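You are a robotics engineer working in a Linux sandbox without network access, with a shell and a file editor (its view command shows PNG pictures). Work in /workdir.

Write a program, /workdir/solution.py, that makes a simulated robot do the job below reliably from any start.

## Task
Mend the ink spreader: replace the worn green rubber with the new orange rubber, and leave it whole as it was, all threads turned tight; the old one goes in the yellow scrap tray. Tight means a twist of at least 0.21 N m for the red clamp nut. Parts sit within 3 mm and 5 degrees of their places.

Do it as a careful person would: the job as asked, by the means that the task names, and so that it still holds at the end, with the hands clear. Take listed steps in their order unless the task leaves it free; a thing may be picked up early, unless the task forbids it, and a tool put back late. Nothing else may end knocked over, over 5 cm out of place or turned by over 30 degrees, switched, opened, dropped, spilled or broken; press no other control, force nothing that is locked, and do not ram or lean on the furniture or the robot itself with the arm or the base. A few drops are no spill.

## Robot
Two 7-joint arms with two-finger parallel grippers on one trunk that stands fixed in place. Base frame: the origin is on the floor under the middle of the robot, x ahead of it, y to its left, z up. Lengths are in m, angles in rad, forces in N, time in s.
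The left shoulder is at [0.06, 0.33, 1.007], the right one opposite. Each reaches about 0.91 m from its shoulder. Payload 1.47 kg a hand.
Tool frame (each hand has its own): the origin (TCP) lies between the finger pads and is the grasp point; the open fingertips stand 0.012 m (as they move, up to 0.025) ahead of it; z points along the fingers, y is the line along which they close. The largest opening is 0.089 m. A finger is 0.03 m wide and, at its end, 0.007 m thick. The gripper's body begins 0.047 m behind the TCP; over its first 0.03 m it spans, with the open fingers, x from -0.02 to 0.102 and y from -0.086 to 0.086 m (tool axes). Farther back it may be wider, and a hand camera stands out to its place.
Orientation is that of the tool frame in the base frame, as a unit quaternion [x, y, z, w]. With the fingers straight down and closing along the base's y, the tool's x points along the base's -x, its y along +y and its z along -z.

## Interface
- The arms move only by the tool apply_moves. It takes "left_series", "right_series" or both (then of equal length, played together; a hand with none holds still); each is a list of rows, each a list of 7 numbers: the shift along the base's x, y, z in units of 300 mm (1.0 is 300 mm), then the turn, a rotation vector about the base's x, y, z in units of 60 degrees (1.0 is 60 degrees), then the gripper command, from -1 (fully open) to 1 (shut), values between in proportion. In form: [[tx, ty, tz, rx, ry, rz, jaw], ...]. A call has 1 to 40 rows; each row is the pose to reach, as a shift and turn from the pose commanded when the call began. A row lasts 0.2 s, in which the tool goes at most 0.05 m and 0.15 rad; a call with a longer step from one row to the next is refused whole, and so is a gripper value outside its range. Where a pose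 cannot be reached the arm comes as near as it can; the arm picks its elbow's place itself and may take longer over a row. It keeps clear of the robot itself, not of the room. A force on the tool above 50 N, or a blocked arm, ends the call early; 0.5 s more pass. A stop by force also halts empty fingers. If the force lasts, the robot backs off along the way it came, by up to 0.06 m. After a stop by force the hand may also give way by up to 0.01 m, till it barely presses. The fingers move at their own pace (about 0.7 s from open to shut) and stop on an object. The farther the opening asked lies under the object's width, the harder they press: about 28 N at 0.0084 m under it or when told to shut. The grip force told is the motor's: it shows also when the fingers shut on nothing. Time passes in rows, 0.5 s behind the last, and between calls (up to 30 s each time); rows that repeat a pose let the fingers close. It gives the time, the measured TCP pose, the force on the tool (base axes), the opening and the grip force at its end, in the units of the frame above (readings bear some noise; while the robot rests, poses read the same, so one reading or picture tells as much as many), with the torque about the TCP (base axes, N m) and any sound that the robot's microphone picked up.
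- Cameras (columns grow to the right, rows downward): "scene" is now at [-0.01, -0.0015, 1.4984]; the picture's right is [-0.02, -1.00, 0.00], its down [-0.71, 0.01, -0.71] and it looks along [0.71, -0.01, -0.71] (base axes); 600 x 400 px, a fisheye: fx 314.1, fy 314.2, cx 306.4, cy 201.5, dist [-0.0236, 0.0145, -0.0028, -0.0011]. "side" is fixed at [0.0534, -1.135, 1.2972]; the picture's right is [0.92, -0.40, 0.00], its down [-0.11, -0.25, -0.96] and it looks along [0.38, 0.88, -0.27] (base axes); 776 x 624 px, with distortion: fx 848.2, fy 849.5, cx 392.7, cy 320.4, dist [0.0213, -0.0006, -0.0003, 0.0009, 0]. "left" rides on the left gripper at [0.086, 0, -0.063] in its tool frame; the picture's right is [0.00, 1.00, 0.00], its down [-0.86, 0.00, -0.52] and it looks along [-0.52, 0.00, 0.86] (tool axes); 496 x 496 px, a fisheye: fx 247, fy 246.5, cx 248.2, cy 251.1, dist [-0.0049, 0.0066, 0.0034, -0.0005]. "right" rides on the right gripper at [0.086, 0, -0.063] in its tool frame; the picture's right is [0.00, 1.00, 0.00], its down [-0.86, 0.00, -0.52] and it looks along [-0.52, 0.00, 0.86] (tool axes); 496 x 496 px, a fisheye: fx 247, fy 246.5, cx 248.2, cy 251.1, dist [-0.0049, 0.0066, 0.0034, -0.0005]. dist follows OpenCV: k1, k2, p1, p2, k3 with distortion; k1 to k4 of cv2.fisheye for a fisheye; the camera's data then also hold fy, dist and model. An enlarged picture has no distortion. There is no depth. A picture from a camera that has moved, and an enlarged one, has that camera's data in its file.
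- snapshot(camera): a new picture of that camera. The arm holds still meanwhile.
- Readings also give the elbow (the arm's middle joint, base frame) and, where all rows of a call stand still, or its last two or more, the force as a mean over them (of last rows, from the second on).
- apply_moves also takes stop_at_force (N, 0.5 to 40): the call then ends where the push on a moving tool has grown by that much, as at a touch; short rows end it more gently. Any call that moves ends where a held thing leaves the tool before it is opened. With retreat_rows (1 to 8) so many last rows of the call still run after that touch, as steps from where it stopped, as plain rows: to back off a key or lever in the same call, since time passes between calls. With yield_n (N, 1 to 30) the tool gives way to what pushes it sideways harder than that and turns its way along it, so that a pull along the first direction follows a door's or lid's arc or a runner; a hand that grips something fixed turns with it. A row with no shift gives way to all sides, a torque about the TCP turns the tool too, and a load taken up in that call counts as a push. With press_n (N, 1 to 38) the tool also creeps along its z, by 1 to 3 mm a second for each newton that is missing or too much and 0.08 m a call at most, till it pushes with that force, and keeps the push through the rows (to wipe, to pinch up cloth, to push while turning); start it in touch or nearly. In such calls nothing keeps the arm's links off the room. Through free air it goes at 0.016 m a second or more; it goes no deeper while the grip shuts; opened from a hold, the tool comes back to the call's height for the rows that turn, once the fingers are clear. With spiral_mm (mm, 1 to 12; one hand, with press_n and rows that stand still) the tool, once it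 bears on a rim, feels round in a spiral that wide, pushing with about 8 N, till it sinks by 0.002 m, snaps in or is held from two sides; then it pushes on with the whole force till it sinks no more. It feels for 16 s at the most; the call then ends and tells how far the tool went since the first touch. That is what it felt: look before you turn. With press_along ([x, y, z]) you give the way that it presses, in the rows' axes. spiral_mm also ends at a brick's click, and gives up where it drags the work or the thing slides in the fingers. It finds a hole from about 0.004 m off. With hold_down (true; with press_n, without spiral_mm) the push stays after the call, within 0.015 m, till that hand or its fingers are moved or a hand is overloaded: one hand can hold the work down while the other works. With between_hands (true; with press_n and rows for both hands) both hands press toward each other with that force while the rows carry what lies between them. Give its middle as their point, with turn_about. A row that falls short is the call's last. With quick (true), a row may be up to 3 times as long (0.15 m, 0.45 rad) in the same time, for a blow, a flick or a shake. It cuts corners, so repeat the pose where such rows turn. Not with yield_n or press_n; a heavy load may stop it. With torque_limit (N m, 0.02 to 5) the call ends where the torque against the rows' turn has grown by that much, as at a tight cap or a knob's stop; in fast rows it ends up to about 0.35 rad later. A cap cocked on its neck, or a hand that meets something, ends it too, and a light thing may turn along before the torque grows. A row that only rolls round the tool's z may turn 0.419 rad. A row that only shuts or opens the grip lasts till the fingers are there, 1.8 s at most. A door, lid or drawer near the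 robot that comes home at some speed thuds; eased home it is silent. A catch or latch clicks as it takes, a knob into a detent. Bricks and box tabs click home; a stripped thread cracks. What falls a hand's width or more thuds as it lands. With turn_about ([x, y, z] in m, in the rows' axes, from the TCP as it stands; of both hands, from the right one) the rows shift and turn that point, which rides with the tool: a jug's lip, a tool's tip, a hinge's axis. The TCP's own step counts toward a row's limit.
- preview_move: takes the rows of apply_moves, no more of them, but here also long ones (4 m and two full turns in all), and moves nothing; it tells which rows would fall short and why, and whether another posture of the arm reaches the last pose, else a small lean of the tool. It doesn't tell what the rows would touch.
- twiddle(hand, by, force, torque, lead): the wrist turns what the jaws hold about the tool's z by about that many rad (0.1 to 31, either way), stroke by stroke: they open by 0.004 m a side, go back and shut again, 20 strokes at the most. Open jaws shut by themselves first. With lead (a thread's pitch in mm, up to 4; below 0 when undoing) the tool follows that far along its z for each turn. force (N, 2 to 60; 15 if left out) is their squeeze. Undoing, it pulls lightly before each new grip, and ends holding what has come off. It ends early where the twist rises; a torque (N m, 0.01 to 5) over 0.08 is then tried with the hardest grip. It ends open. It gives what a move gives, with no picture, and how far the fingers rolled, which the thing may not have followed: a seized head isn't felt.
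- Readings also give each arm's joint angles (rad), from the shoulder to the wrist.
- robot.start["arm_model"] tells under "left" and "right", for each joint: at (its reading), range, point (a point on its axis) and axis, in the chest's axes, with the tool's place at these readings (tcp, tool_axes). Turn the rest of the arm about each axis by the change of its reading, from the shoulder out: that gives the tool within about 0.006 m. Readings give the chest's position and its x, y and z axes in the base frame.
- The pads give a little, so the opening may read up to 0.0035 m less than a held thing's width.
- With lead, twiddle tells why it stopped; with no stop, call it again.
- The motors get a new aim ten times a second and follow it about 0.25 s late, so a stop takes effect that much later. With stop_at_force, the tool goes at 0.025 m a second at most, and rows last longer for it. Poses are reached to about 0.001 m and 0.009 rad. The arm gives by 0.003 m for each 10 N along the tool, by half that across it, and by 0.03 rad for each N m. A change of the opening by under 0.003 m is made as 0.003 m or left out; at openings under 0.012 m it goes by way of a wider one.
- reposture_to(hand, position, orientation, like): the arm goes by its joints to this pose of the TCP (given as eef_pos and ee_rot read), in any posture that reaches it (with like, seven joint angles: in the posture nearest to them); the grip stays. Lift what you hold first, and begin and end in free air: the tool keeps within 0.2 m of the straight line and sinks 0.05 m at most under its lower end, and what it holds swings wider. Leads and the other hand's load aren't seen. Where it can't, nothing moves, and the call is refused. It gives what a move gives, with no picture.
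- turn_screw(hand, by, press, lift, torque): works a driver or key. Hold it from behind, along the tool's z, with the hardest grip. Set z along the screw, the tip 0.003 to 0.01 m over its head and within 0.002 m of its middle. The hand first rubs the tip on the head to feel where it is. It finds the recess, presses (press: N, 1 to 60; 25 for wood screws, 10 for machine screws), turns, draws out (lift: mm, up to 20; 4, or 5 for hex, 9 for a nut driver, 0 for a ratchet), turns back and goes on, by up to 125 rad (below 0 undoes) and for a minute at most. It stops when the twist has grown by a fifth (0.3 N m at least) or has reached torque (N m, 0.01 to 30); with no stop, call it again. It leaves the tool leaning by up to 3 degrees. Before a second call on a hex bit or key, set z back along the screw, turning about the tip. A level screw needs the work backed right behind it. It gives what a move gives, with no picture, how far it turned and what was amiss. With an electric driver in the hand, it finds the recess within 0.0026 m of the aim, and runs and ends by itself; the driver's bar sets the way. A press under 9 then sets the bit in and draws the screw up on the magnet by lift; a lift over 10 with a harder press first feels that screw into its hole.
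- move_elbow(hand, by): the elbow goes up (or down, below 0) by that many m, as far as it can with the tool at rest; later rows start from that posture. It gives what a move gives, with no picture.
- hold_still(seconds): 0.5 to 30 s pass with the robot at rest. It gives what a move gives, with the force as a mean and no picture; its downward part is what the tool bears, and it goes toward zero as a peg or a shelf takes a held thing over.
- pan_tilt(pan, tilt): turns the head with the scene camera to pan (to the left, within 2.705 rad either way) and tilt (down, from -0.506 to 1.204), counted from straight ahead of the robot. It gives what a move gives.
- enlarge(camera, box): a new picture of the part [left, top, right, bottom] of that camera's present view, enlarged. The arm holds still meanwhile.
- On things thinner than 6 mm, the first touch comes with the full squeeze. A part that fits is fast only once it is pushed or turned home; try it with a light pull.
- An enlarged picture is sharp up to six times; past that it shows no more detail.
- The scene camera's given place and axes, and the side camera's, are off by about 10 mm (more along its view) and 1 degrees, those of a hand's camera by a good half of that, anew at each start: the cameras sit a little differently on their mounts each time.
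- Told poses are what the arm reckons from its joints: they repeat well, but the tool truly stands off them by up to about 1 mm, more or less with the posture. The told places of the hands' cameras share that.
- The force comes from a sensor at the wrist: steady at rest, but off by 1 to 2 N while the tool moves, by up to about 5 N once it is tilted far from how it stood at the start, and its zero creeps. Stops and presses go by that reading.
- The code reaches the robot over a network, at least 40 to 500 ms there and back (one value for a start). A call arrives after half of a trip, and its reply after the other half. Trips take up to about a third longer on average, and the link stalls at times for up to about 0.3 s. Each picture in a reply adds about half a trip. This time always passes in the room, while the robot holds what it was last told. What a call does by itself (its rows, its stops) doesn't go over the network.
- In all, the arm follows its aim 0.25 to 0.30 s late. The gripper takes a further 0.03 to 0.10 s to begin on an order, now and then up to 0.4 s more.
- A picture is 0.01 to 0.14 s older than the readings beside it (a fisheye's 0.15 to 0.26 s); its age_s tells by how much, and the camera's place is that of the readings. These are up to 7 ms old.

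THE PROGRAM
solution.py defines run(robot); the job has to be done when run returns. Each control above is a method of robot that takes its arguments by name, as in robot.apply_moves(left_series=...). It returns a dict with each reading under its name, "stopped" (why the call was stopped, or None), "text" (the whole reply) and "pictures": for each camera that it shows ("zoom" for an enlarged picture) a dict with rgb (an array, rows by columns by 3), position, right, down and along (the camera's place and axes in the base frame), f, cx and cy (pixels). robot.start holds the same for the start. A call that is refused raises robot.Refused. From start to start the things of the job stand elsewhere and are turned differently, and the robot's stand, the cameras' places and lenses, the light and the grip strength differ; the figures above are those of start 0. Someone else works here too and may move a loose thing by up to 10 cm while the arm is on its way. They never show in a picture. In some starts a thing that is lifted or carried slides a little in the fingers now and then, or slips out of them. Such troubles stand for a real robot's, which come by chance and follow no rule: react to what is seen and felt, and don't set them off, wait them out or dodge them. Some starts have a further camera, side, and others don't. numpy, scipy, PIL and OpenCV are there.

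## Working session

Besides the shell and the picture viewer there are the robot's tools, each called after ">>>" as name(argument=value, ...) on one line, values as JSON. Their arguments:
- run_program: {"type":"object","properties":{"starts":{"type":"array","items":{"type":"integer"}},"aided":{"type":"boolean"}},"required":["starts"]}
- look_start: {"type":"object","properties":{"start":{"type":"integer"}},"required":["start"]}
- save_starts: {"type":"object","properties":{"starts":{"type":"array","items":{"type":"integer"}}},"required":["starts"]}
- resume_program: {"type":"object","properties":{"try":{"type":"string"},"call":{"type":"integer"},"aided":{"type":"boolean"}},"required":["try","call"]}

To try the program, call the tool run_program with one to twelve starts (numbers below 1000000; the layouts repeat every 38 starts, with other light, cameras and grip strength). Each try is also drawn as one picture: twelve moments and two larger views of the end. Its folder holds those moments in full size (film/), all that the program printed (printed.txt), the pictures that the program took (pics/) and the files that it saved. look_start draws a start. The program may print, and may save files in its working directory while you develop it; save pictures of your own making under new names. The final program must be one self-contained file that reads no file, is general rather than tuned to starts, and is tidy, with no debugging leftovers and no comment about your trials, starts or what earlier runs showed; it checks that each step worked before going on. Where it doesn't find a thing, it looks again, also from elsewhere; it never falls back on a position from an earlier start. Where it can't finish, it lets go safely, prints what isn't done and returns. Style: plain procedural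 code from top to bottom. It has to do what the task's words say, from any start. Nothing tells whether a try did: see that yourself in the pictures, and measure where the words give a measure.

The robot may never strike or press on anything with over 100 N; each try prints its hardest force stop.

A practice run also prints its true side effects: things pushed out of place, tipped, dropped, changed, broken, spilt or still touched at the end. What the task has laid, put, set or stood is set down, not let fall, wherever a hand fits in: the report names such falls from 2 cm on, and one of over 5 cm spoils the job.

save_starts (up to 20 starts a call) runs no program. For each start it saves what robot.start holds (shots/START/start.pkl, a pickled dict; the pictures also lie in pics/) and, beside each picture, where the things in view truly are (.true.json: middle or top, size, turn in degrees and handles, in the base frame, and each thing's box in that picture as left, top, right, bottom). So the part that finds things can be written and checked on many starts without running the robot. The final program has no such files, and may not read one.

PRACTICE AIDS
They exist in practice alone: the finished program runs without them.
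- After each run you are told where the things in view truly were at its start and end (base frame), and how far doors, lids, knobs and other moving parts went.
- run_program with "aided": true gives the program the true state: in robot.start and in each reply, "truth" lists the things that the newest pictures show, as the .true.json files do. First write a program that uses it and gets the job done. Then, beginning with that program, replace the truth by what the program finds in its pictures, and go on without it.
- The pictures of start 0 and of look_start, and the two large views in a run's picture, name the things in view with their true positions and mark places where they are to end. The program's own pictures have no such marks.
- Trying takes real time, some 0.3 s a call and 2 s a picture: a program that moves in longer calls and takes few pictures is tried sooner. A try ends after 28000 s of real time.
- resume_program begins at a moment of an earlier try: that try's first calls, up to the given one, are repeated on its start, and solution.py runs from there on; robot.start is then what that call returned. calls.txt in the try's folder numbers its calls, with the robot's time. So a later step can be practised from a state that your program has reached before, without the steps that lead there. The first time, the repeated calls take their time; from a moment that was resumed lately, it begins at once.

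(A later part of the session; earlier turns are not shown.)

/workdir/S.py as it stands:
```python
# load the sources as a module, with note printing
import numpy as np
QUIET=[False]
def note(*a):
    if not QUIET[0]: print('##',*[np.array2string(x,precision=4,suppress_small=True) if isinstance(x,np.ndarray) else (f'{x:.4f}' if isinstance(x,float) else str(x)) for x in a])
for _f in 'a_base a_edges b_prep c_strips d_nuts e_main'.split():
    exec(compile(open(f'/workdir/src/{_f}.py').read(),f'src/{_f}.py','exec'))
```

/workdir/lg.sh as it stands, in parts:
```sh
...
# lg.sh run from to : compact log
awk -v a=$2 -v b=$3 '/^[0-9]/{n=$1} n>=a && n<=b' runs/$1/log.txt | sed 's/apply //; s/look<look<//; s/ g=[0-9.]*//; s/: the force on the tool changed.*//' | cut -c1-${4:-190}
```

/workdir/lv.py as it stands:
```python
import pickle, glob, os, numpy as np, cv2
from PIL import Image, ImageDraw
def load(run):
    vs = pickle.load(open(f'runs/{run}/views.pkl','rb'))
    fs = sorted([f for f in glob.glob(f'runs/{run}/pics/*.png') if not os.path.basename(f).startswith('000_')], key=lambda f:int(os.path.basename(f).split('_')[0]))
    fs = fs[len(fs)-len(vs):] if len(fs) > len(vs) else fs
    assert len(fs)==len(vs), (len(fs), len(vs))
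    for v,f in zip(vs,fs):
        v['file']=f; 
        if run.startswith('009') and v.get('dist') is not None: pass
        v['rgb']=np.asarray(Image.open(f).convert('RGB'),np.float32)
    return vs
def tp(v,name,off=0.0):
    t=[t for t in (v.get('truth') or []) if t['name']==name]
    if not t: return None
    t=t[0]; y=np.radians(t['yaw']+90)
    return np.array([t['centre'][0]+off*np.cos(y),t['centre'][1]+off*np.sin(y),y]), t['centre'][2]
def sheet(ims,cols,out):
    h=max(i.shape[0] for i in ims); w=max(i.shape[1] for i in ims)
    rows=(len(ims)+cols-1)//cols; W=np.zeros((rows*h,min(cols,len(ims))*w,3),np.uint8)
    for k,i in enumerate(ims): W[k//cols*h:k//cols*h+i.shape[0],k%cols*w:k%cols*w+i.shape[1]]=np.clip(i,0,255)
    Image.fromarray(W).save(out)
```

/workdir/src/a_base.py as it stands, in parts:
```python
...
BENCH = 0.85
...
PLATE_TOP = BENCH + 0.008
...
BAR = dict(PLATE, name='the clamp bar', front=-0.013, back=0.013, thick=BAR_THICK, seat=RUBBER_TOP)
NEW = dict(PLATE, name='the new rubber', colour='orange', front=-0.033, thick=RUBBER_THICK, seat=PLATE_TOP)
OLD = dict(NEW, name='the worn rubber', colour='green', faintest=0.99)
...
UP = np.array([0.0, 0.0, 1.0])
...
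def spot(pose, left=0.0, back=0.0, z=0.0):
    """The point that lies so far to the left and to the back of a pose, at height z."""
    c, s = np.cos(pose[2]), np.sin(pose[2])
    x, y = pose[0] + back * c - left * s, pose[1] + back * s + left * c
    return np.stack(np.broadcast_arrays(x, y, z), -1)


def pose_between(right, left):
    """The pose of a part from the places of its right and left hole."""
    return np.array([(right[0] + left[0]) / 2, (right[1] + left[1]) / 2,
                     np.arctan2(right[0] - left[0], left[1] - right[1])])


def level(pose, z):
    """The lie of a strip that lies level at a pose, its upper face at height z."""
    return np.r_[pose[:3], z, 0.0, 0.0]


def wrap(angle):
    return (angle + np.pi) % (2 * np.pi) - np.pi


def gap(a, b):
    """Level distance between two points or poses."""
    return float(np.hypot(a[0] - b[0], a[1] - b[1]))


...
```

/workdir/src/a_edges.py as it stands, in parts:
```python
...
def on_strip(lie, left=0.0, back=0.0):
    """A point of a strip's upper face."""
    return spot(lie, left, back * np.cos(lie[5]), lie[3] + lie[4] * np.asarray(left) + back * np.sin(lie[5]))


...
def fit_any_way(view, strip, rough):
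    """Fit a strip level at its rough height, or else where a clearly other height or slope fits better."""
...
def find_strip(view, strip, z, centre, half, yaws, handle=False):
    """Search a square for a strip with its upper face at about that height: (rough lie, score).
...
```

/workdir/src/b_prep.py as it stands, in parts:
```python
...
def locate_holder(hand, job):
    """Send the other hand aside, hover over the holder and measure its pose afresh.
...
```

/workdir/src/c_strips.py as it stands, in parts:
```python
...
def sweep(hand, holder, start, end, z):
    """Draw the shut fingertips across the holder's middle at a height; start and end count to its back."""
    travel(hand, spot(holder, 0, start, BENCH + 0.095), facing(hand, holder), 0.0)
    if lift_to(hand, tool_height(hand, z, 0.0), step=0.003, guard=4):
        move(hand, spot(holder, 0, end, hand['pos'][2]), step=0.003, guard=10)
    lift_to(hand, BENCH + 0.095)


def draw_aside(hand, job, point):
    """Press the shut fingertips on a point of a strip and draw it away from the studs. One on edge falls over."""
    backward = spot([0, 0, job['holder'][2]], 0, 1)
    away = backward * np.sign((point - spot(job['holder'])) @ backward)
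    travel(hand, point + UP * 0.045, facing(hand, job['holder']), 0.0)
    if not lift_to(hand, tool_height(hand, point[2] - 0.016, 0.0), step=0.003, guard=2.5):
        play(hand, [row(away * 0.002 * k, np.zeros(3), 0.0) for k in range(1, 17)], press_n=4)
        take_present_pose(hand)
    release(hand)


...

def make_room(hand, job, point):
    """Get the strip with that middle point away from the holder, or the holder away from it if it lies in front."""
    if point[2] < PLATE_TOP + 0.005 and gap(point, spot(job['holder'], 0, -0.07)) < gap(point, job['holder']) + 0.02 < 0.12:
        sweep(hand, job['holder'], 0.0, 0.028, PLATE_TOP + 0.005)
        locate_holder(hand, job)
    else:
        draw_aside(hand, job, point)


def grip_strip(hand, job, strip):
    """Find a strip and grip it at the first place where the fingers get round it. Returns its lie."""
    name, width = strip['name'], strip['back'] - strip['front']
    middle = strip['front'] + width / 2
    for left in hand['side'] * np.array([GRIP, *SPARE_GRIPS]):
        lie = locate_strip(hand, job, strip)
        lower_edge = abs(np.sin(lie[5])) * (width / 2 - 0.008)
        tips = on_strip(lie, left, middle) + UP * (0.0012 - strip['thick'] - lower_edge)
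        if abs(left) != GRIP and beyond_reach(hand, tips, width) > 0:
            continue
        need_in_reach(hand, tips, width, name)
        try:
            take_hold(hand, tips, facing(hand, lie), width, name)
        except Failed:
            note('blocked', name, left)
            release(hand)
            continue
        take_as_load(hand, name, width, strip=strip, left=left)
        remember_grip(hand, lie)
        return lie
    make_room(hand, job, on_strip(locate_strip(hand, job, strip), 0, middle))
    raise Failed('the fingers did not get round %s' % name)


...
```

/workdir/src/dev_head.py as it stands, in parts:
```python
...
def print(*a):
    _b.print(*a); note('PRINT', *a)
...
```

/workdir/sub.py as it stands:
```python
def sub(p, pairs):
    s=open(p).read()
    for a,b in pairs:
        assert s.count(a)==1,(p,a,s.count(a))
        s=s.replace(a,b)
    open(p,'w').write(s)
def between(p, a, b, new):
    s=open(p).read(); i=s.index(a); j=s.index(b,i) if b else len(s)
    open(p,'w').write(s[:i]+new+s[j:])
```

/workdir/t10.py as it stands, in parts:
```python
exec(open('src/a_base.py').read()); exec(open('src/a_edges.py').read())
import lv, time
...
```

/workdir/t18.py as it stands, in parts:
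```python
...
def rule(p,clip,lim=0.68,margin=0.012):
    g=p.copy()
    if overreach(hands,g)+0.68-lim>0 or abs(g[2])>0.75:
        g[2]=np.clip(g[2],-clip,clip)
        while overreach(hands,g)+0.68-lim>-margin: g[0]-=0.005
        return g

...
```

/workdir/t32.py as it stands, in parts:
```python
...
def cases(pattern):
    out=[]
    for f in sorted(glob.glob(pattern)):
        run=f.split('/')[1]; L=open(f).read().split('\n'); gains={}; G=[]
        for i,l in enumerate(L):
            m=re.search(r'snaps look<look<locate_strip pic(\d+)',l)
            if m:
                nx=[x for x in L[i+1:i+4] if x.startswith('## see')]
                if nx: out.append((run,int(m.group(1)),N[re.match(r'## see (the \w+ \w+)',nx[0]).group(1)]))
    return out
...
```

```bash
cd /workdir; python3 - <<'E'
from sub import *
between('src/c_strips.py','def make_room','def grip_strip','''def make_room(hand, job, point):
    """Push the holder back from the strip with that middle if it lies close in front. Else draw the strip aside."""
    if gap(point, job['holder']) < 0.1 and -0.06 < back_of(job['holder'], point) < -0.02:
        sweep(hand, job['holder'], 0.0, 0.028, PLATE_TOP + 0.005)
        locate_holder(hand, job)
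    else:
        draw_aside(hand, job, point)


''')
sub('src/c_strips.py',[('''    backward = spot([0, 0, job['holder'][2]], 0, 1)
    away = backward * np.sign((point - spot(job['holder'])) @ backward)
''','''    away = spot([0, 0, job['holder'][2]], 0, np.sign(back_of(job['holder'], point)))
''')])
sub('src/a_base.py',[('''def pose_between(''','''def back_of(pose, point):
    """How far a point lies to the back of a pose."""
    return (point[0] - pose[0]) * np.cos(pose[2]) + (point[1] - pose[1]) * np.sin(pose[2])


def pose_between(''')])
E
sed -n 317,412p runs/033_start819/log.txt | sed 's/apply //; s/look<look<//; s/ g=[0-9.]*//; s/ T=\[[^]]*\]//; s/ q=\[[^]]*\]//' | cut -c1-200
```

```text
      truth: old [0.578, -0.083, 0.882] -90/79
## tray [ 0.66  -0.342 -0.   ] 0.8311
248 travel<locate_strip<grip_strip r t=444.2 p=[0.5901, -0.1233, 0.9713] yaw=-89.8 pit=0.1 F=[-0.1, 0.8, 0.3] w=0.0647
249 snaps locate_strip pic44
## on edge 0.8064 [ 0.5818 -0.0842  0.0101  0.906  -0.0001 -0.    ] [0.9861 0.8889    nan 1.    ]
250 travel<draw_aside<locate_strip r t=458.3 p=[0.5819, -0.0846, 0.9502] yaw=-89.8 pit=0.2 F=[-0.3, 0.6, 0.3] w=0.0
251 draw_aside<locate_strip<grip_strip r t=460.8 p=[0.5826, -0.0847, 0.9311] yaw=-89.8 pit=0.2 F=[-0.1, 0.6, 0.7] w=0.0 !! stopped in row 9 (right hand): the force on the tool changed by as much as wa
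252 draw_aside<locate_strip<grip_strip r t=464.8 p=[0.5495, -0.0848, 0.9266] yaw=-89.8 pit=0.1 F=[-0.5, 0.4, 0.9] w=0.0
253 set_jaws<release<draw_aside r t=466.4 p=[0.5498, -0.0847, 0.9256] yaw=-89.8 pit=0.1 F=[-0.1, 0.5, 0.3] w=0.016
254 release<draw_aside<locate_strip r t=467.3 p=[0.5501, -0.0856, 0.9396] yaw=-89.8 pit=0.1 F=[0.0, 0.7, 0.3] w=0.016
255 travel<locate_strip<grip_strip r t=468.3 p=[0.5502, -0.0848, 0.9442] yaw=-89.8 pit=0.1 F=[0.1, 0.6, 0.2] w=0.016
256 travel<locate_strip<grip_strip r t=469.9 p=[0.5904, -0.1234, 0.9714] yaw=-89.6 pit=0.1 F=[0.2, 0.6, 0.2] w=0.0647
257 snaps locate_strip pic45
      truth: old [0.546, -0.083, 0.854] -90/180
## see the worn rubber 0.6829 [ 0.5391 -0.0866  3.1455  0.8668 -0.0024  0.0001] [0.8889 0.9444 0.4722 1.     0.5    0.2083]
## see the worn rubber 0.8046 [ 0.5378 -0.0835  3.1377  0.8589 -0.0019  0.0001] [0.6667 0.0972 0.8889 0.9722 0.75   0.25  ]
## see the worn rubber 0.6508 [ 0.539  -0.087   3.1436  0.8665 -0.0131  0.    ] [0.9306 0.9306 0.6389 1.     0.5417 0.125 ]
258 travel<locate_strip<grip_strip r t=485.8 p=[0.5648, -0.0858, 0.9713] yaw=179.8 pit=0.1 F=[-0.1, 0.4, 0.3] w=0.0647
259 travel<locate_strip<grip_strip r t=488.2 p=[0.5398, -0.0473, 0.9714] yaw=90.1 pit=-0.2 F=[0.1, 0.5, 0.5] w=0.0647
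260 snaps locate_strip pic46
## see the worn rubber 0.7165 [ 0.5375 -0.0816  3.1465  0.864   0.0001  0.    ] [0.9444 0.9306 1.     0.6389 0.3333 0.375 ]
## see the worn rubber 0.7177 [ 0.5375 -0.0816  3.1467  0.8638  0.0001  0.    ] [0.9444 0.9444 1.     0.75   0.375  0.4167]
261 travel<take_hold<grip_strip r t=494.5 p=[0.5468, -0.014, 0.9084] yaw=90.2 pit=-0.1 F=[0.2, 0.8, 0.4] w=0.0616
262 hold_ rest<take_hold<grip_strip r t=495.7 p=[0.5469, -0.0139, 0.9085] yaw=90.2 pit=-0.1 F=[0.1, 0.7, 0.4] w=0.0616
263 take_hold<grip_strip<take_strip r t=497.2 p=[0.5475, -0.0138, 0.9073] yaw=90.2 pit=-0.2 F=[-1.2, 0.3, 1.7] w=0.0616 !! stopped in row 3 (right hand): the force on the tool changed by as much as wa
264 take_hold<grip_strip<take_strip r t=498.4 p=[0.5473, -0.0136, 0.907] yaw=90.2 pit=-0.1 F=[-1.0, 0.5, 1.5] w=0.0616 !! stopped in row 3 (right hand): the force on the tool changed by as much as was
## blocked the worn rubber -0.0680
265 set_jaws<release<grip_strip r t=499.6 p=[0.5472, -0.0136, 0.907] yaw=90.2 pit=-0.1 F=[-0.1, 0.6, 0.5] w=0.0776
266 release<grip_strip<take_strip r t=500.6 p=[0.5461, -0.0133, 0.9391] yaw=90.2 pit=0.0 F=[0.2, 0.6, 0.5] w=0.0776
267 travel<locate_strip<grip_strip r t=501.5 p=[0.5469, -0.0139, 0.9452] yaw=90.2 pit=0.0 F=[0.0, 0.6, 0.1] w=0.0776
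268 travel<locate_strip<grip_strip r t=502.9 p=[0.5379, -0.0417, 0.9682] yaw=90.2 pit=0.0 F=[0.1, 0.7, 0.4] w=0.0655
269 snaps locate_strip pic47
## see the worn rubber 0.7537 [ 0.5367 -0.0837  3.1464  0.8582  0.0004  0.0001] [0.25   0.7917 1.     0.75   0.9583 0.6667]
## see the worn rubber 0.7655 [ 0.5367 -0.0837  3.1465  0.8582  0.0003  0.0001] [0.25   0.7778 1.     0.7778 0.9583 0.7083]
## see the worn rubber 0.8225 [ 0.5367 -0.0837  3.1465  0.8582  0.0003  0.0001] [0.2639 0.8333 1.     0.8333 0.9583 0.75  ]
## see the worn rubber 0.7271 [ 0.5329 -0.1052  3.1428  0.8914  0.0036 -0.1051] [0.8333 0.9306    nan 0.5278 0.5417 0.4167]
270 travel<locate_strip<grip_strip r t=518.3 p=[0.5334, -0.0657, 0.9955] yaw=90.2 pit=-0.1 F=[0.0, 0.8, 0.5] w=0.0655
271 snaps locate_strip pic48
## see the worn rubber 0.5654 [ 0.5319 -0.1092  3.1376  0.8882  0.0004  0.    ] [0.4583 0.75   0.5    0.75   0.5417 0.4583]
## see the worn rubber 0.5664 [ 0.5499 -0.1093 -0.0045  0.8884 -0.0007  0.    ] [0.75   0.2639 0.7222 0.5278 0.4583 0.25  ]
## see the worn rubber 0.8412 [ 0.5391 -0.0738  3.0849  0.8639  0.3637  0.1915] [0.9861 0.3472 0.9167 0.6389 0.375  0.7917]
## see the worn rubber 0.6723 [ 0.5367 -0.0965  3.1465  0.874  -0.0087  0.    ] [0.75   0.9444 0.3611 0.7778 0.25   0.3333]
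## see the worn rubber 0.5830 [ 0.5332 -0.1026  3.1303  0.889   0.073  -0.    ] [0.9028 0.5139 0.4444 0.8056 0.5    0.375 ]
## on edge 0.5052 [ 0.5471 -0.0737  0.0618  0.9054 -0.0009  0.    ] [0.4028 0.4167 0.8333 1.    ]
272 travel<survey<locate_strip r t=535.2 p=[0.537, -0.1232, 1.0482] yaw=-139.3 pit=-0.1 F=[0.3, 0.7, 0.3] w=0.0885
273 travel<survey<locate_strip r t=538.0 p=[0.5409, -0.1801, 1.0998] yaw=-8.5 pit=-0.1 F=[0.1, 1.0, 0.3] w=0.0885
274 snaps survey pic49
## see the worn rubber 0.6309 [ 0.5346 -0.0818  3.1359  0.8627  0.047  -0.    ] [0.5972 0.8333 0.75   0.7778 0.375  0.375 ]
## see the worn rubber 0.6316 [ 0.5356 -0.0825  3.1428  0.8586  0.0124 -0.1009] [0.7083 0.6944 0.75   0.6667 0.6667 0.375 ]
## see the worn rubber 0.8630 [ 0.5359 -0.0825  3.1402  0.8581  0.0087 -0.0933] [0.7778 0.5694 0.8333 0.75   0.6667 0.375 ]
## see the worn rubber 0.7308 [ 0.5319 -0.0822  3.1443  0.874  -0.     -0.    ] [0.9722 0.9028 0.9167 0.3611 0.5833 0.75  ]
## see the worn rubber 0.6441 [ 0.5351 -0.0826  3.145   0.8598  0.0112  0.    ] [0.5    0.8194 0.8333 0.6389 0.75   0.5   ]
275 travel<locate_strip<grip_strip r t=562.1 p=[0.536, -0.1112, 1.0391] yaw=-139.4 pit=-0.2 F=[0.1, 0.7, 0.8] w=0.0655
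276 travel<locate_strip<grip_strip r t=564.9 p=[0.5322, -0.0418, 0.9788] yaw=90.2 pit=0.0 F=[0.0, 0.8, 0.4] w=0.0655
277 snaps locate_strip pic50
## see the worn rubber 0.6558 [ 0.537  -0.0939  3.149   0.8745 -0.0007  0.    ] [0.4306 0.9444 0.5    0.7778 0.2083 0.3333]
## see the worn rubber 0.6564 [ 0.5369 -0.0942  3.1481  0.8744 -0.0065  0.    ] [0.5833 0.9306 0.5    0.6944 0.1667 0.375 ]
## see the worn rubber 0.8362 [ 0.5369 -0.0823  3.147   0.8586  0.0003  0.    ] [0.1111 0.8472 1.     0.8889 0.875  0.75  ]
## see the worn rubber 0.6563 [ 0.5369 -0.0945  3.148   0.8743 -0.0101  0.    ] [0.6389 0.9444 0.4167 0.7222 0.1667 0.125 ]
## see the worn rubber 0.5618 [ 0.5495 -0.1022  0.0016  0.8971  0.0029  0.1363] [0.9583 0.8333 0.5278    nan 0.3333 0.4167]
278 travel<locate_strip<grip_strip r t=579.7 p=[0.5405, -0.0918, 0.9892] yaw=-179.8 pit=0.0 F=[0.0, 1.0, 0.6] w=0.0655
279 travel<locate_strip<grip_strip r t=582.1 p=[0.5502, -0.1422, 1.0017] yaw=-90.2 pit=0.0 F=[-0.1, 0.8, 0.6] w=0.0655
280 snaps locate_strip pic51
## see the worn rubber 0.8356 [ 0.5364 -0.0819  3.1464  0.8588 -0.0009  0.0001] [0.6389 0.5972 0.8611 0.8333 0.875  0.8333]
## see the worn rubber 0.7230 [ 0.537  -0.0769  3.1442  0.8701 -0.0262  0.    ] [0.8333 0.9583 1.     0.3889 0.5    0.625 ]
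## see the worn rubber 0.5811 [ 0.5339 -0.086   3.1721  0.9014 -0.2635  0.1065] [0.75   0.2917 0.6944    nan 0.4583 0.4167]
281 travel<locate_strip<grip_strip r t=597.1 p=[0.544, -0.0895, 0.9877] yaw=179.9 pit=-0.3 F=[0.1, 0.8, 0.7] w=0.0655
282 travel<locate_strip<grip_strip r t=599.5 p=[0.5376, -0.0368, 0.9743] yaw=90.0 pit=0.0 F=[-0.1, 0.6, 0.5] w=0.0655
283 snaps locate_strip pic52
## see the worn rubber 0.6795 [ 0.5372 -0.0889  3.1467  0.8701 -0.0068  0.    ] [0.9167 0.9722 0.3611 0.5833 0.3333 0.4167]
## see the worn rubber 0.6799 [ 0.5373 -0.0776  3.1467  0.8661 -0.0005  0.0001] [0.9444 0.9722 1.     0.5556 0.2917 0.6667]
## see the worn rubber 0.8205 [ 0.5367 -0.0803  3.1467  0.8589 -0.0002  0.0001] [0.1667 0.7778 0.9444 1.     0.9167 0.875 ]
## see the worn rubber 0.7314 [ 0.5372 -0.0895  3.1468  0.8719 -0.0005  0.    ] [0.8889 0.9861 0.3611 0.6667 0.2917 0.375 ]
284 travel<take_hold<grip_strip r t=614.3 p=[0.5467, -0.0428, 0.9102] yaw=90.1 pit=-0.0 F=[0.0, 0.7, 0.8] w=0.0624
285 hold_ rest<take_hold<grip_strip r t=615.6 p=[0.5468, -0.0428, 0.9104] yaw=90.1 pit=-0.0 F=[-0.2, 0.7, 0.9] w=0.0624
286 take_hold<grip_strip<take_strip r t=617.8 p=[0.547, -0.0426, 0.8802] yaw=90.0 pit=0.0 F=[0.0, 0.5, 1.0] w=0.0624
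287 set_jaws<take_hold<grip_strip r t=619.9 p=[0.5487, -0.0424, 0.883] yaw=90.2 pit=-0.2 F=[-1.7, 1.3, 3.4] w=0.0 !! stops so far: 1, the hardest at 50 N | stopped in row 1 (right hand): the force on 
## blocked the worn rubber -0.0350
288 set_jaws<release<grip_strip r t=621.0 p=[0.5496, -0.0431, 0.8841] yaw=90.0 pit=0.0 F=[1.1, 0.8, 2.6] w=0.0156 !! stops so far: 1, the hardest at 50 N
289 release<grip_strip<take_strip r t=622.1 p=[0.5483, -0.0428, 0.9391] yaw=90.1 pit=0.1 F=[-0.4, 0.9, 0.4] w=0.016 !! stops so far: 1, the hardest at 50 N
290 travel<locate_strip<grip_strip r t=623.1 p=[0.549, -0.0434, 0.9453] yaw=90.0 pit=0.1 F=[-0.2, 0.8, 0.4] w=0.016 !! stops so far: 1, the hardest at 50 N
291 travel<locate_strip<grip_strip r t=624.5 p=[0.5375, -0.0389, 0.9716] yaw=90.2 pit=-0.2 F=[-0.1, 0.7, 0.6] w=0.0651 !! stops so far: 1, the hardest at 50 N
292 snaps locate_strip pic53
      truth: old [0.538, -0.084, 0.854] -90/180
## see the worn rubber 0.6740 [ 0.5278 -0.0803  3.141   0.8661 -0.0255  0.    ] [0.8611 0.9583 1.     0.6111 0.7083 0.2917]
## see the worn rubber 0.6788 [ 0.5278 -0.0803  3.1407  0.866  -0.026   0.    ] [0.875  0.9444 1.     0.5    0.7083 0.2917]
## see the worn rubber 0.8271 [ 0.5277 -0.0814  3.1403  0.8586  0.0002  0.0001] [0.8611 0.8889 0.9444 0.75   0.7083 0.8333]
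## see the worn rubber 0.7132 [ 0.5279 -0.089   3.1416  0.8716  0.0004 -0.    ] [0.4306 0.5417 0.4444 0.6667 0.3333 0.375 ]
293 travel<take_hold<grip_strip r t=641.1 p=[0.5371, 0.0141, 0.9032] yaw=90.2 pit=-0.1 F=[-0.1, 0.6, 0.8] w=0.062 !! stops so far: 1, the hardest at 50 N
294 hold_ rest<take_hold<grip_strip r t=642.4 p=[0.5372, 0.014, 0.9035] yaw=90.2 pit=-0.1 F=[-0.1, 0.7, 0.8] w=0.062 !! stops so far: 1, the hardest at 50 N
295 take_hold<grip_strip<take_strip r t=644.8 p=[0.5375, 0.0135, 0.878] yaw=90.2 pit=-0.1 F=[-0.6, 0.9, 1.6] w=0.062 !! stops so far: 1, the hardest at 50 N | stopped in row 7 (right hand): the force 
296 take_hold<grip_strip<take_strip r t=646.1 p=[0.5382, 0.0134, 0.8782] yaw=90.0 pit=-0.1 F=[-0.5, 0.6, 1.7] w=0.062 !! stops so far: 1, the hardest at 50 N | stopped in row 1 (right hand): the force
## blocked the worn rubber -0.0960
297 set_jaws<release<grip_strip r t=647.3 p=[0.537, 0.0137, 0.8779] yaw=90.0 pit=-0.1 F=[-0.5, 0.6, 0.5] w=0.078 !! stops so far: 1, the hardest at 50 N
298 release<grip_strip<take_strip r t=648.5 p=[0.5366, 0.0129, 0.9395] yaw=90.0 pit=-0.1 F=[-0.4, 0.7, 0.4] w=0.078 !! stops so far: 1, the hardest at 50 N
299 travel<locate_strip<grip_strip r t=649.4 p=[0.5372, 0.0136, 0.9451] yaw=90.0 pit=-0.2 F=[-0.1, 0.5, 0.7] w=0.078 !! stops so far: 1, the hardest at 50 N
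```

```bash
cd /workdir; cat > t38.py <<'E'
import os
os.environ['OMP_NUM_THREADS']='1'; os.environ['OPENBLAS_NUM_THREADS']='1'
import pickle,numpy as np,sys
from multiprocessing import Pool
from lv import *
import S
from S import *
cv2.setNumThreads(1)
S.QUIET[0]=True
H=pickle.load(open('hover.pkl','rb'))
def f(n):
    o=H[n]; v=dict(o['view']); v['rgb']=np.asarray(Image.open(v['file']).convert('RGB'),np.float32)
    strip={'old':OLD,'new':NEW,'bar':BAR}[o['k']]
    side=1 if v['hand']=='left' else -1
    x=v['tool_axes'][:,0]; yaw=np.arctan2(-x[1],-x[0])-side*np.pi/2
    p=spot([*v['tool_place'][:2],yaw],-side*0.04,0)
    guess=level([p[0],p[1],wrap(yaw)],v['tool_place'][2]-0.105)
    near = guess[2] + np.radians(np.arange(-8, 9, 2))
    anyhow = np.radians(np.arange(-90, 90 if strip is BAR else 270, 2.5))
    searches = [(guess[3], 0.025, near), (guess[3], 0.15, anyhow)]
    searches += [(BENCH + height + strip['thick'], 0.15, anyhow) for height in (0.0, 0.015, 0.03)]
    out=[]
    for z,span,yaws in searches:
        rough,score=find_strip(v,strip,z,guess,span,yaws)
        if score<0.5: out.append((score,None,None)); continue
        lie,shares=fit_any_way(v,strip,rough)
        out.append((score,lie,shares))
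        if len(out)==1 and np.nanmean(shares[:4])>0.88 and score+np.nanmean(shares)>1.6 and abs(on_strip(lie,0,(strip['front']+strip['back'])/2)[2]-strip['thick']/2-o['t']['centre'][2])<0.002: break
    return n,out
with Pool(2) as p: R=dict(p.map(f,range(len(H)),chunksize=4))
pickle.dump(R,open('cands.pkl','wb'))
E
time timeout 570 python3 t38.py
```

```text
real	9m30.011s
user	0m0.348s
sys	0m0.053s
```

```bash
cd /workdir; pkill -f t38.py; python3 - <<'E'
s=open('t38.py').read()
s=s[:s.index('with Pool(2)')]+'''R={}
todo=[n for n,o in enumerate(H) if min(o['t']['tilt'],180-o['t']['tilt'])<45]
with Pool(2) as p:
    for n,out in p.imap_unordered(f,todo[::-1]):
        R[n]=out; pickle.dump(R,open('cands.tmp','wb')); os.replace('cands.tmp','cands.pkl')
print('done',len(R))
'''
open('t38.py','w').write(s)
E
nohup python3 t38.py > t38.out 2>&1 &
sleep 420; python3 -c "
import pickle;R=pickle.load(open('/workdir/cands.pkl','rb'));print(len(R),sum(len(o)>1 for o in R.values()))"
```

```text
255 75
```

```bash
cd /workdir; cat > t39.py <<'E'
import pickle,numpy as np,warnings
warnings.simplefilter('ignore')
from S import *
H=pickle.load(open('hover.pkl','rb')); R=pickle.load(open('cands.pkl','rb'))
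def err(o,strip,lie):
    c=on_strip(lie,0,(strip['front']+strip['back'])/2)-UP*strip['thick']/2; t=o['t']
    e=c-np.array(t['centre']); tilt=np.radians(min(t['tilt'],180-t['tilt']))
    dy=(np.degrees(lie[2])-t['yaw']-90+90)%180-90
    return np.hypot(*e[:2]),e[2],np.hypot(lie[4],lie[5])-tilt,dy
def ok(e): return e[0]<0.006 and abs(e[1])<0.004 and abs(e[2])<0.15 and abs(e[3])<3
def old(strip,out):
    best,bs=None,0.76
    for k,(score,lie,sh) in enumerate(out):
        if lie is None or score<(0.69 if strip is BAR else 0.55): continue
        if np.nansum(sh[:4])>2.1 and np.nansum(sh[4:])>0.5 and np.nanmean(sh[:4])>bs: best,bs=lie,np.nanmean(sh[:4])
        if bs>0.88: break
    return best,k+1
def mk(w,wh,lo,hi):
    def new(strip,out):
        best,bs=None,lo
        for k,(score,lie,sh) in enumerate(out):
            if lie is None or score<(0.69 if strip is BAR else 0.55): continue
            q=w*score+(1-w)*((1-wh)*np.nanmean(sh[:4])+wh*np.nanmean(sh[4:]))
            if np.nansum(sh[:4])>2.1 and np.nansum(sh[4:])>0.5 and q>bs: best,bs=lie,q
            if bs>hi: break
        return best,k+1
    return new
def ev(rule,show=False):
    c={'ok':0,'bad':0,'none':0,'fits':0}
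    for n,out in sorted(R.items()):
        o=H[n]; strip={'old':OLD,'new':NEW,'bar':BAR}[o['k']]
        lie,k=rule(strip,out); c['fits']+=k
        r='none' if lie is None else 'ok' if ok(err(o,strip,lie)) else 'bad'
        c[r]+=1
        if show and r!='ok':
            print(n,o['run'],o['k'],o['t']['tilt'],o['t']['centre'],r,'' if lie is None else np.round(err(o,strip,lie),3))
            if show>1:
              for score,l,sh in out:
                if l is not None: print('      ',round(score,2),sh.round(2),ok(err(o,strip,l)),np.round(err(o,strip,l),3))
    return c
if __name__=='__main__':
    print(len(R),'old',ev(old))
    for w in (0,0.33,0.5,0.66):
      for wh in (0,0.33):
        for lo in (0.66,0.7,0.74):
          for hi in (0.8,0.85):
            print(w,wh,lo,hi,ev(mk(w,wh,lo,hi)))
E
sleep 200; cat t38.out; python3 t39.py
```

```text
done 383
383 old {'ok': 370, 'bad': 8, 'none': 5, 'fits': 539}
0 0 0.66 0.8 {'ok': 370, 'bad': 12, 'none': 1, 'fits': 457}
0 0 0.66 0.85 {'ok': 372, 'bad': 10, 'none': 1, 'fits': 485}
0 0 0.7 0.8 {'ok': 370, 'bad': 11, 'none': 2, 'fits': 457}
0 0 0.7 0.85 {'ok': 372, 'bad': 9, 'none': 2, 'fits': 485}
0 0 0.74 0.8 {'ok': 369, 'bad': 11, 'none': 3, 'fits': 457}
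0 0 0.74 0.85 {'ok': 371, 'bad': 9, 'none': 3, 'fits': 485}
0 0.33 0.66 0.8 {'ok': 373, 'bad': 8, 'none': 2, 'fits': 535}
0 0.33 0.66 0.85 {'ok': 373, 'bad': 8, 'none': 2, 'fits': 652}
0 0.33 0.7 0.8 {'ok': 372, 'bad': 5, 'none': 6, 'fits': 535}
0 0.33 0.7 0.85 {'ok': 372, 'bad': 5, 'none': 6, 'fits': 652}
0 0.33 0.74 0.8 {'ok': 371, 'bad': 2, 'none': 10, 'fits': 535}
0 0.33 0.74 0.85 {'ok': 371, 'bad': 2, 'none': 10, 'fits': 652}
0.33 0 0.66 0.8 {'ok': 371, 'bad': 11, 'none': 1, 'fits': 482}
0.33 0 0.66 0.85 {'ok': 373, 'bad': 9, 'none': 1, 'fits': 564}
0.33 0 0.7 0.8 {'ok': 371, 'bad': 10, 'none': 2, 'fits': 482}
0.33 0 0.7 0.85 {'ok': 373, 'bad': 8, 'none': 2, 'fits': 564}
0.33 0 0.74 0.8 {'ok': 370, 'bad': 9, 'none': 4, 'fits': 482}
0.33 0 0.74 0.85 {'ok': 372, 'bad': 7, 'none': 4, 'fits': 564}
0.33 0.33 0.66 0.8 {'ok': 374, 'bad': 8, 'none': 1, 'fits': 601}
0.33 0.33 0.66 0.85 {'ok': 374, 'bad': 8, 'none': 1, 'fits': 739}
0.33 0.33 0.7 0.8 {'ok': 371, 'bad': 7, 'none': 5, 'fits': 601}
0.33 0.33 0.7 0.85 {'ok': 371, 'bad': 7, 'none': 5, 'fits': 739}
0.33 0.33 0.74 0.8 {'ok': 370, 'bad': 2, 'none': 11, 'fits': 601}
0.33 0.33 0.74 0.85 {'ok': 370, 'bad': 2, 'none': 11, 'fits': 739}
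0.5 0 0.66 0.8 {'ok': 372, 'bad': 10, 'none': 1, 'fits': 522}
0.5 0 0.66 0.85 {'ok': 373, 'bad': 9, 'none': 1, 'fits': 668}
0.5 0 0.7 0.8 {'ok': 372, 'bad': 9, 'none': 2, 'fits': 522}
0.5 0 0.7 0.85 {'ok': 373, 'bad': 8, 'none': 2, 'fits': 668}
0.5 0 0.74 0.8 {'ok': 370, 'bad': 8, 'none': 5, 'fits': 522}
0.5 0 0.74 0.85 {'ok': 371, 'bad': 7, 'none': 5, 'fits': 668}
0.5 0.33 0.66 0.8 {'ok': 374, 'bad': 8, 'none': 1, 'fits': 699}
0.5 0.33 0.66 0.85 {'ok': 374, 'bad': 8, 'none': 1, 'fits': 760}
0.5 0.33 0.7 0.8 {'ok': 372, 'bad': 6, 'none': 5, 'fits': 699}
0.5 0.33 0.7 0.85 {'ok': 372, 'bad': 6, 'none': 5, 'fits': 760}
0.5 0.33 0.74 0.8 {'ok': 369, 'bad': 3, 'none': 11, 'fits': 699}
0.5 0.33 0.74 0.85 {'ok': 369, 'bad': 3, 'none': 11, 'fits': 760}
0.66 0 0.66 0.8 {'ok': 374, 'bad': 8, 'none': 1, 'fits': 587}
0.66 0 0.66 0.85 {'ok': 374, 'bad': 8, 'none': 1, 'fits': 766}
0.66 0 0.7 0.8 {'ok': 373, 'bad': 7, 'none': 3, 'fits': 587}
0.66 0 0.7 0.85 {'ok': 373, 'bad': 7, 'none': 3, 'fits': 766}
0.66 0 0.74 0.8 {'ok': 368, 'bad': 6, 'none': 9, 'fits': 587}
0.66 0 0.74 0.85 {'ok': 368, 'bad': 6, 'none': 9, 'fits': 766}
0.66 0.33 0.66 0.8 {'ok': 374, 'bad': 8, 'none': 1, 'fits': 706}
0.66 0.33 0.66 0.85 {'ok': 374, 'bad': 8, 'none': 1, 'fits': 779}
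0.66 0.33 0.7 0.8 {'ok': 371, 'bad': 5, 'none': 7, 'fits': 706}
0.66 0.33 0.7 0.85 {'ok': 371, 'bad': 5, 'none': 7, 'fits': 779}
0.66 0.33 0.74 0.8 {'ok': 364, 'bad': 3, 'none': 16, 'fits': 706}
0.66 0.33 0.74 0.85 {'ok': 364, 'bad': 3, 'none': 16, 'fits': 779}
```

```bash
cd /workdir; python3 - <<'E'
from t39 import *
print('OLD RULE'); ev(old,2)
print('NEW'); print(ev(mk(0,0.33,0.72,0.85),1))
E
```

```text
OLD RULE
107 026_start803 new 15 [0.544, -0.096, 0.881] none 
       0.61 [1.   0.75 0.72 0.44 0.88 0.96] True [ 0.001  0.001 -0.018  0.708]
       0.61 [1.   0.78 0.72 0.47 0.88 0.96] True [ 0.001  0.    -0.015  0.704]
       0.75 [0.35 0.76 0.06 0.5  0.08 0.46] False [ 0.008 -0.04  -0.014 -1.528]
       0.79 [1.   0.76 0.75 0.47 0.92 0.96] True [ 0.001  0.    -0.016  0.699]
       0.8 [1.   0.78 0.72 0.47 0.88 0.96] True [ 0.001  0.001 -0.017  0.71 ]
109 026_start803 new 41 [0.534, -0.095, 0.885] bad [ 0.004 -0.032 -0.332  0.06 ]
       0.72 [1.   0.9  0.36  nan 0.5  0.62] False [ 0.004 -0.032 -0.332  0.069]
       0.72 [1.   0.9  0.39  nan 0.46 0.67] False [ 0.004 -0.032 -0.332  0.06 ]
       0.75 [0.99 0.89 0.36  nan 0.38 0.58] False [ 0.003 -0.033 -0.355  0.053]
       0.71 [0.93 0.9   nan 0.36 0.67 0.17] False [ 0.012 -0.001  0.01   0.077]
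       0.55 [0.78 0.99  nan 0.58 0.38 0.58] False [ 0.017 -0.    -0.71   0.281]
131 026_start805 new 23 [0.566, 0.001, 0.88] none 
       0.76 [0.94 0.97 0.39 0.53 0.5  0.54] False [ 0.    -0.006 -0.347  0.345]
       0.75 [0.97 0.96 0.47 0.44 0.5  0.58] False [ 0.    -0.006 -0.348  0.329]
       0.73 [0.82 0.72 0.72  nan 0.46 0.12] False [ 0.041 -0.011 -0.323  0.287]
       0.77 [0.94 0.92 0.44 0.67 0.58 0.58] False [ 0.007 -0.013 -0.326  0.287]
       0.66 [0.58 0.33  nan 0.67 0.62 0.71] False [ 0.008  0.012 -0.3   -0.375]
146 026_start807 old 7 [0.599, -0.219, 0.872] bad [ 0.005  0.004 -0.005  1.37 ]
       0.68 [0.76 0.92  nan 1.   0.21 0.29] False [ 0.005  0.004 -0.007  1.389]
       0.69 [0.92 0.72 1.    nan 0.33 0.5 ] False [ 0.005  0.005 -0.008  1.376]
       0.64 [0.47 0.99 0.56 1.   0.38 0.17] False [ 0.004 -0.019 -0.121  0.67 ]
       0.68 [0.79 0.92  nan 1.   0.21 0.33] False [ 0.005  0.004 -0.005  1.37 ]
       0.54 [0.81 0.81 0.53  nan 0.25 0.17] False [0.003 0.036 0.523 1.348]
203 031_start805 new 13 [0.541, -0.006, 0.88] bad [ 0.009  0.008 -0.024 -0.795]
       0.74 [0.89 0.88 0.72  nan 0.42 0.54] False [ 0.011  0.009 -0.036 -0.905]
       0.74 [0.9  0.88 0.78  nan 0.42 0.58] False [ 0.01   0.009 -0.034 -0.872]
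       0.7 [0.58 0.99 0.97 0.69 0.54 0.67] False [ 0.008 -0.053  0.103 -0.153]
       0.75 [0.93 0.94  nan 0.69 0.79 0.58] False [ 0.009  0.008 -0.024 -0.795]
       0.66 [0.79 0.72 0.47  nan 0.38 0.71] False [ 0.012  0.01  -0.038 -0.916]
204 031_start805 new 13 [0.541, -0.006, 0.88] bad [ 0.007 -0.038 -0.01  -3.432]
       0.7 [0.33 0.65 0.69 1.   0.46 0.46] True [ 0.003 -0.003 -0.057 -0.703]
       0.7 [1.   0.26 0.44 0.94 0.79 0.62] False [ 0.012  0.008 -0.178  1.01 ]
       0.74 [1.   0.6  1.   0.61 0.67 0.83] False [ 0.007 -0.038 -0.01  -3.432]
       0.72 [1.   0.62 0.97 0.61 0.46 0.79] False [ 0.005 -0.035 -0.173 -2.525]
       0.76 [1.   0.33 0.5  0.94 0.71 0.58] False [ 0.011  0.004 -0.18   1.046]
205 031_start805 new 0 [0.568, 0.191, 0.87] bad [ 0.008  0.011  0.083 -0.397]
       0.6 [0.96 0.99 0.67 1.   0.38 0.58] False [ 0.008  0.011  0.083 -0.397]
       0.81 [0.56 1.   0.75 0.61 0.75 0.71] False [ 0.021 -0.019  0.102 -0.15 ]
       0.89 [0.99 0.99 0.69 1.   0.92 1.  ] True [ 0.     0.     0.001 -0.266]
       0.71 [0.54 0.85 0.58 0.67 0.29 0.46] False [ 0.01   0.011  0.036 -0.445]
287 032_start822 bar 0 [0.573, 0.096, 0.871] bad [0.001 0.006 0.052 0.554]
       0.84 [1.   0.86 1.   0.64 0.79 0.83] True [ 0.001 -0.001  0.     0.616]
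       0.83 [1.   0.88 1.   0.64 0.75 0.83] True [ 0.001 -0.001  0.     0.622]
       0.76 [0.68 0.14 1.   0.53 0.46 0.62] False [ 0.002 -0.017  0.067  0.341]
       0.84 [1.   0.88 1.   0.64 0.67 0.92] True [ 0.001 -0.001  0.001  0.618]
       0.7 [1.   0.9  1.   0.97 1.   0.58] False [0.001 0.006 0.052 0.554]
311 033_start819 old 180 [0.546, -0.083, 0.854] bad [0.004 0.008 0.008 0.151]
       0.68 [0.93 0.92 0.92 0.61 0.46 0.46] False [0.005 0.008 0.009 0.141]
       0.81 [0.61 0.11 0.94 0.94 0.83 0.25] True [ 0.001  0.     0.005 -0.316]
       0.64 [0.9  0.94 0.56 1.   0.46 0.12] False [0.004 0.008 0.008 0.151]
       0.52 [0.83 0.88 0.31 0.94 0.5  0.42] False [ 0.013  0.03   0.023 -0.065]
312 033_start819 old 180 [0.546, -0.083, 0.854] bad [0.002 0.008 0.001 0.285]
       0.71 [0.96 0.99 1.   0.53 0.21 0.54] False [0.002 0.008 0.001 0.285]
       0.71 [0.96 0.99 1.   0.53 0.21 0.58] False [0.002 0.008 0.001 0.287]
       0.83 [0.97 0.43 1.   0.67 0.29 0.62] False [ 0.008 -0.003  0.288 -2.01 ]
       0.66 [0.53 0.9  0.47 0.81 0.33 0.33] False [0.013 0.016 0.009 0.43 ]
       0.55 [0.99 0.92 0.58  nan 0.38 0.5 ] False [0.015 0.032 0.002 0.087]
320 033_start822 old 180 [0.638, -0.188, 0.858] none 
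359 033_start827 old 1 [0.448, -0.006, 0.878] none 
       0.58 [0.5  0.38 0.44 0.53 0.42 0.5 ] False [ 0.013 -0.016  0.021  1.236]
       0.62 [0.39 0.46 1.   0.33 0.62 0.5 ] False [ 0.002 -0.012  0.06   0.844]
       0.6 [0.92 0.49 0.86 0.42 0.75 0.21] False [ 0.03  -0.024  0.005 -0.728]
       0.68 [0.72 0.69 0.86 0.08 0.21 0.58] True [ 0.005  0.     0.038 -0.377]
       0.69 [0.86 0.93 0.22 0.78 0.21 0.96] False [ 0.001  0.008  0.111 -0.565]
360 033_start827 old 1 [0.448, -0.006, 0.878] none 
       0.64 [0.51 0.85 0.83 0.67 0.29 0.92] True [ 0.002 -0.    -0.012 -1.391]
       0.66 [0.47 0.92 0.83 0.64 0.21 0.96] True [ 2.000e-03 -0.000e+00 -1.000e-03 -1.418e+00]
       0.6 [0.62 0.92 0.44 0.92 0.29 0.29] False [ 0.021 -0.023 -0.014 -1.439]
       0.69 [0.49 0.92 0.83 0.69 0.21 0.96] True [ 0.002 -0.    -0.002 -1.403]
       0.65 [0.53 0.82 0.81 0.69 0.21 0.92] True [ 2.000e-03 -1.000e-03 -1.400e-02 -1.296e+00]
NEW
106 026_start803 new 15 [0.544, -0.096, 0.881] none 
109 026_start803 new 41 [0.534, -0.095, 0.885] none 
131 026_start805 new 23 [0.566, 0.001, 0.88] none 
146 026_start807 old 7 [0.599, -0.219, 0.872] bad [ 0.005  0.005 -0.008  1.376]
203 031_start805 new 13 [0.541, -0.006, 0.88] bad [ 0.009  0.008 -0.024 -0.795]
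204 031_start805 new 13 [0.541, -0.006, 0.88] bad [ 0.007 -0.038 -0.01  -3.432]
311 033_start819 old 180 [0.546, -0.083, 0.854] none 
312 033_start819 old 180 [0.546, -0.083, 0.854] none 
320 033_start822 old 180 [0.638, -0.188, 0.858] none 
359 033_start827 old 1 [0.448, -0.006, 0.878] none 
360 033_start827 old 1 [0.448, -0.006, 0.878] none 
{'ok': 372, 'bad': 3, 'none': 8, 'fits': 652}
```

```bash
cd /workdir; python3 - <<'E'
from t39 import *
def mk2(lo,hi):
    def new(strip,out):
        best,bs=None,lo
        for k,(score,lie,sh) in enumerate(out):
            if lie is None or score<(0.69 if strip is BAR else 0.55): continue
            q=np.nanmean(sh)
            if np.nansum(sh[:4])>2.1 and np.nansum(sh[4:])>0.5 and q>bs: best,bs=lie,q
            if bs>hi: break
        return best,k+1
    return new
for lo in (0.7,0.72):
  for hi in (0.78,0.8,0.82): print(lo,hi,ev(mk2(lo,hi)))
ev(mk2(0.72,0.8),1)
import collections
q=collections.defaultdict(list)
for n,out in R.items():
    if len(out)==1: q[H[n]['k']].append(np.nanmean(out[0][2]))
for k,v in q.items(): print(k,len(v),np.sort(v)[:14].round(2))
E
```

```text
0.7 0.78 {'ok': 371, 'bad': 5, 'none': 7, 'fits': 507}
0.7 0.8 {'ok': 372, 'bad': 4, 'none': 7, 'fits': 538}
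0.7 0.82 {'ok': 372, 'bad': 4, 'none': 7, 'fits': 563}
0.72 0.78 {'ok': 371, 'bad': 3, 'none': 9, 'fits': 507}
0.72 0.8 {'ok': 372, 'bad': 2, 'none': 9, 'fits': 538}
0.72 0.82 {'ok': 372, 'bad': 2, 'none': 9, 'fits': 563}
106 026_start803 new 15 [0.544, -0.096, 0.881] none 
109 026_start803 new 41 [0.534, -0.095, 0.885] none 
131 026_start805 new 23 [0.566, 0.001, 0.88] none 
146 026_start807 old 7 [0.599, -0.219, 0.872] none 
203 031_start805 new 13 [0.541, -0.006, 0.88] bad [ 0.009  0.008 -0.024 -0.795]
204 031_start805 new 13 [0.541, -0.006, 0.88] bad [ 0.007 -0.038 -0.01  -3.432]
311 033_start819 old 180 [0.546, -0.083, 0.854] none 
312 033_start819 old 180 [0.546, -0.083, 0.854] none 
320 033_start822 old 180 [0.638, -0.188, 0.858] none 
359 033_start827 old 1 [0.448, -0.006, 0.878] none 
360 033_start827 old 1 [0.448, -0.006, 0.878] none 
bar 132 [0.79 0.8  0.82 0.82 0.82 0.83 0.83 0.83 0.83 0.84 0.84 0.84 0.84 0.84]
new 81 [0.88 0.91 0.91 0.92 0.93 0.94 0.95 0.95 0.95 0.95 0.95 0.95 0.96 0.96]
old 65 [0.84 0.84 0.84 0.85 0.85 0.85 0.85 0.86 0.87 0.87 0.87 0.88 0.88 0.89]
```

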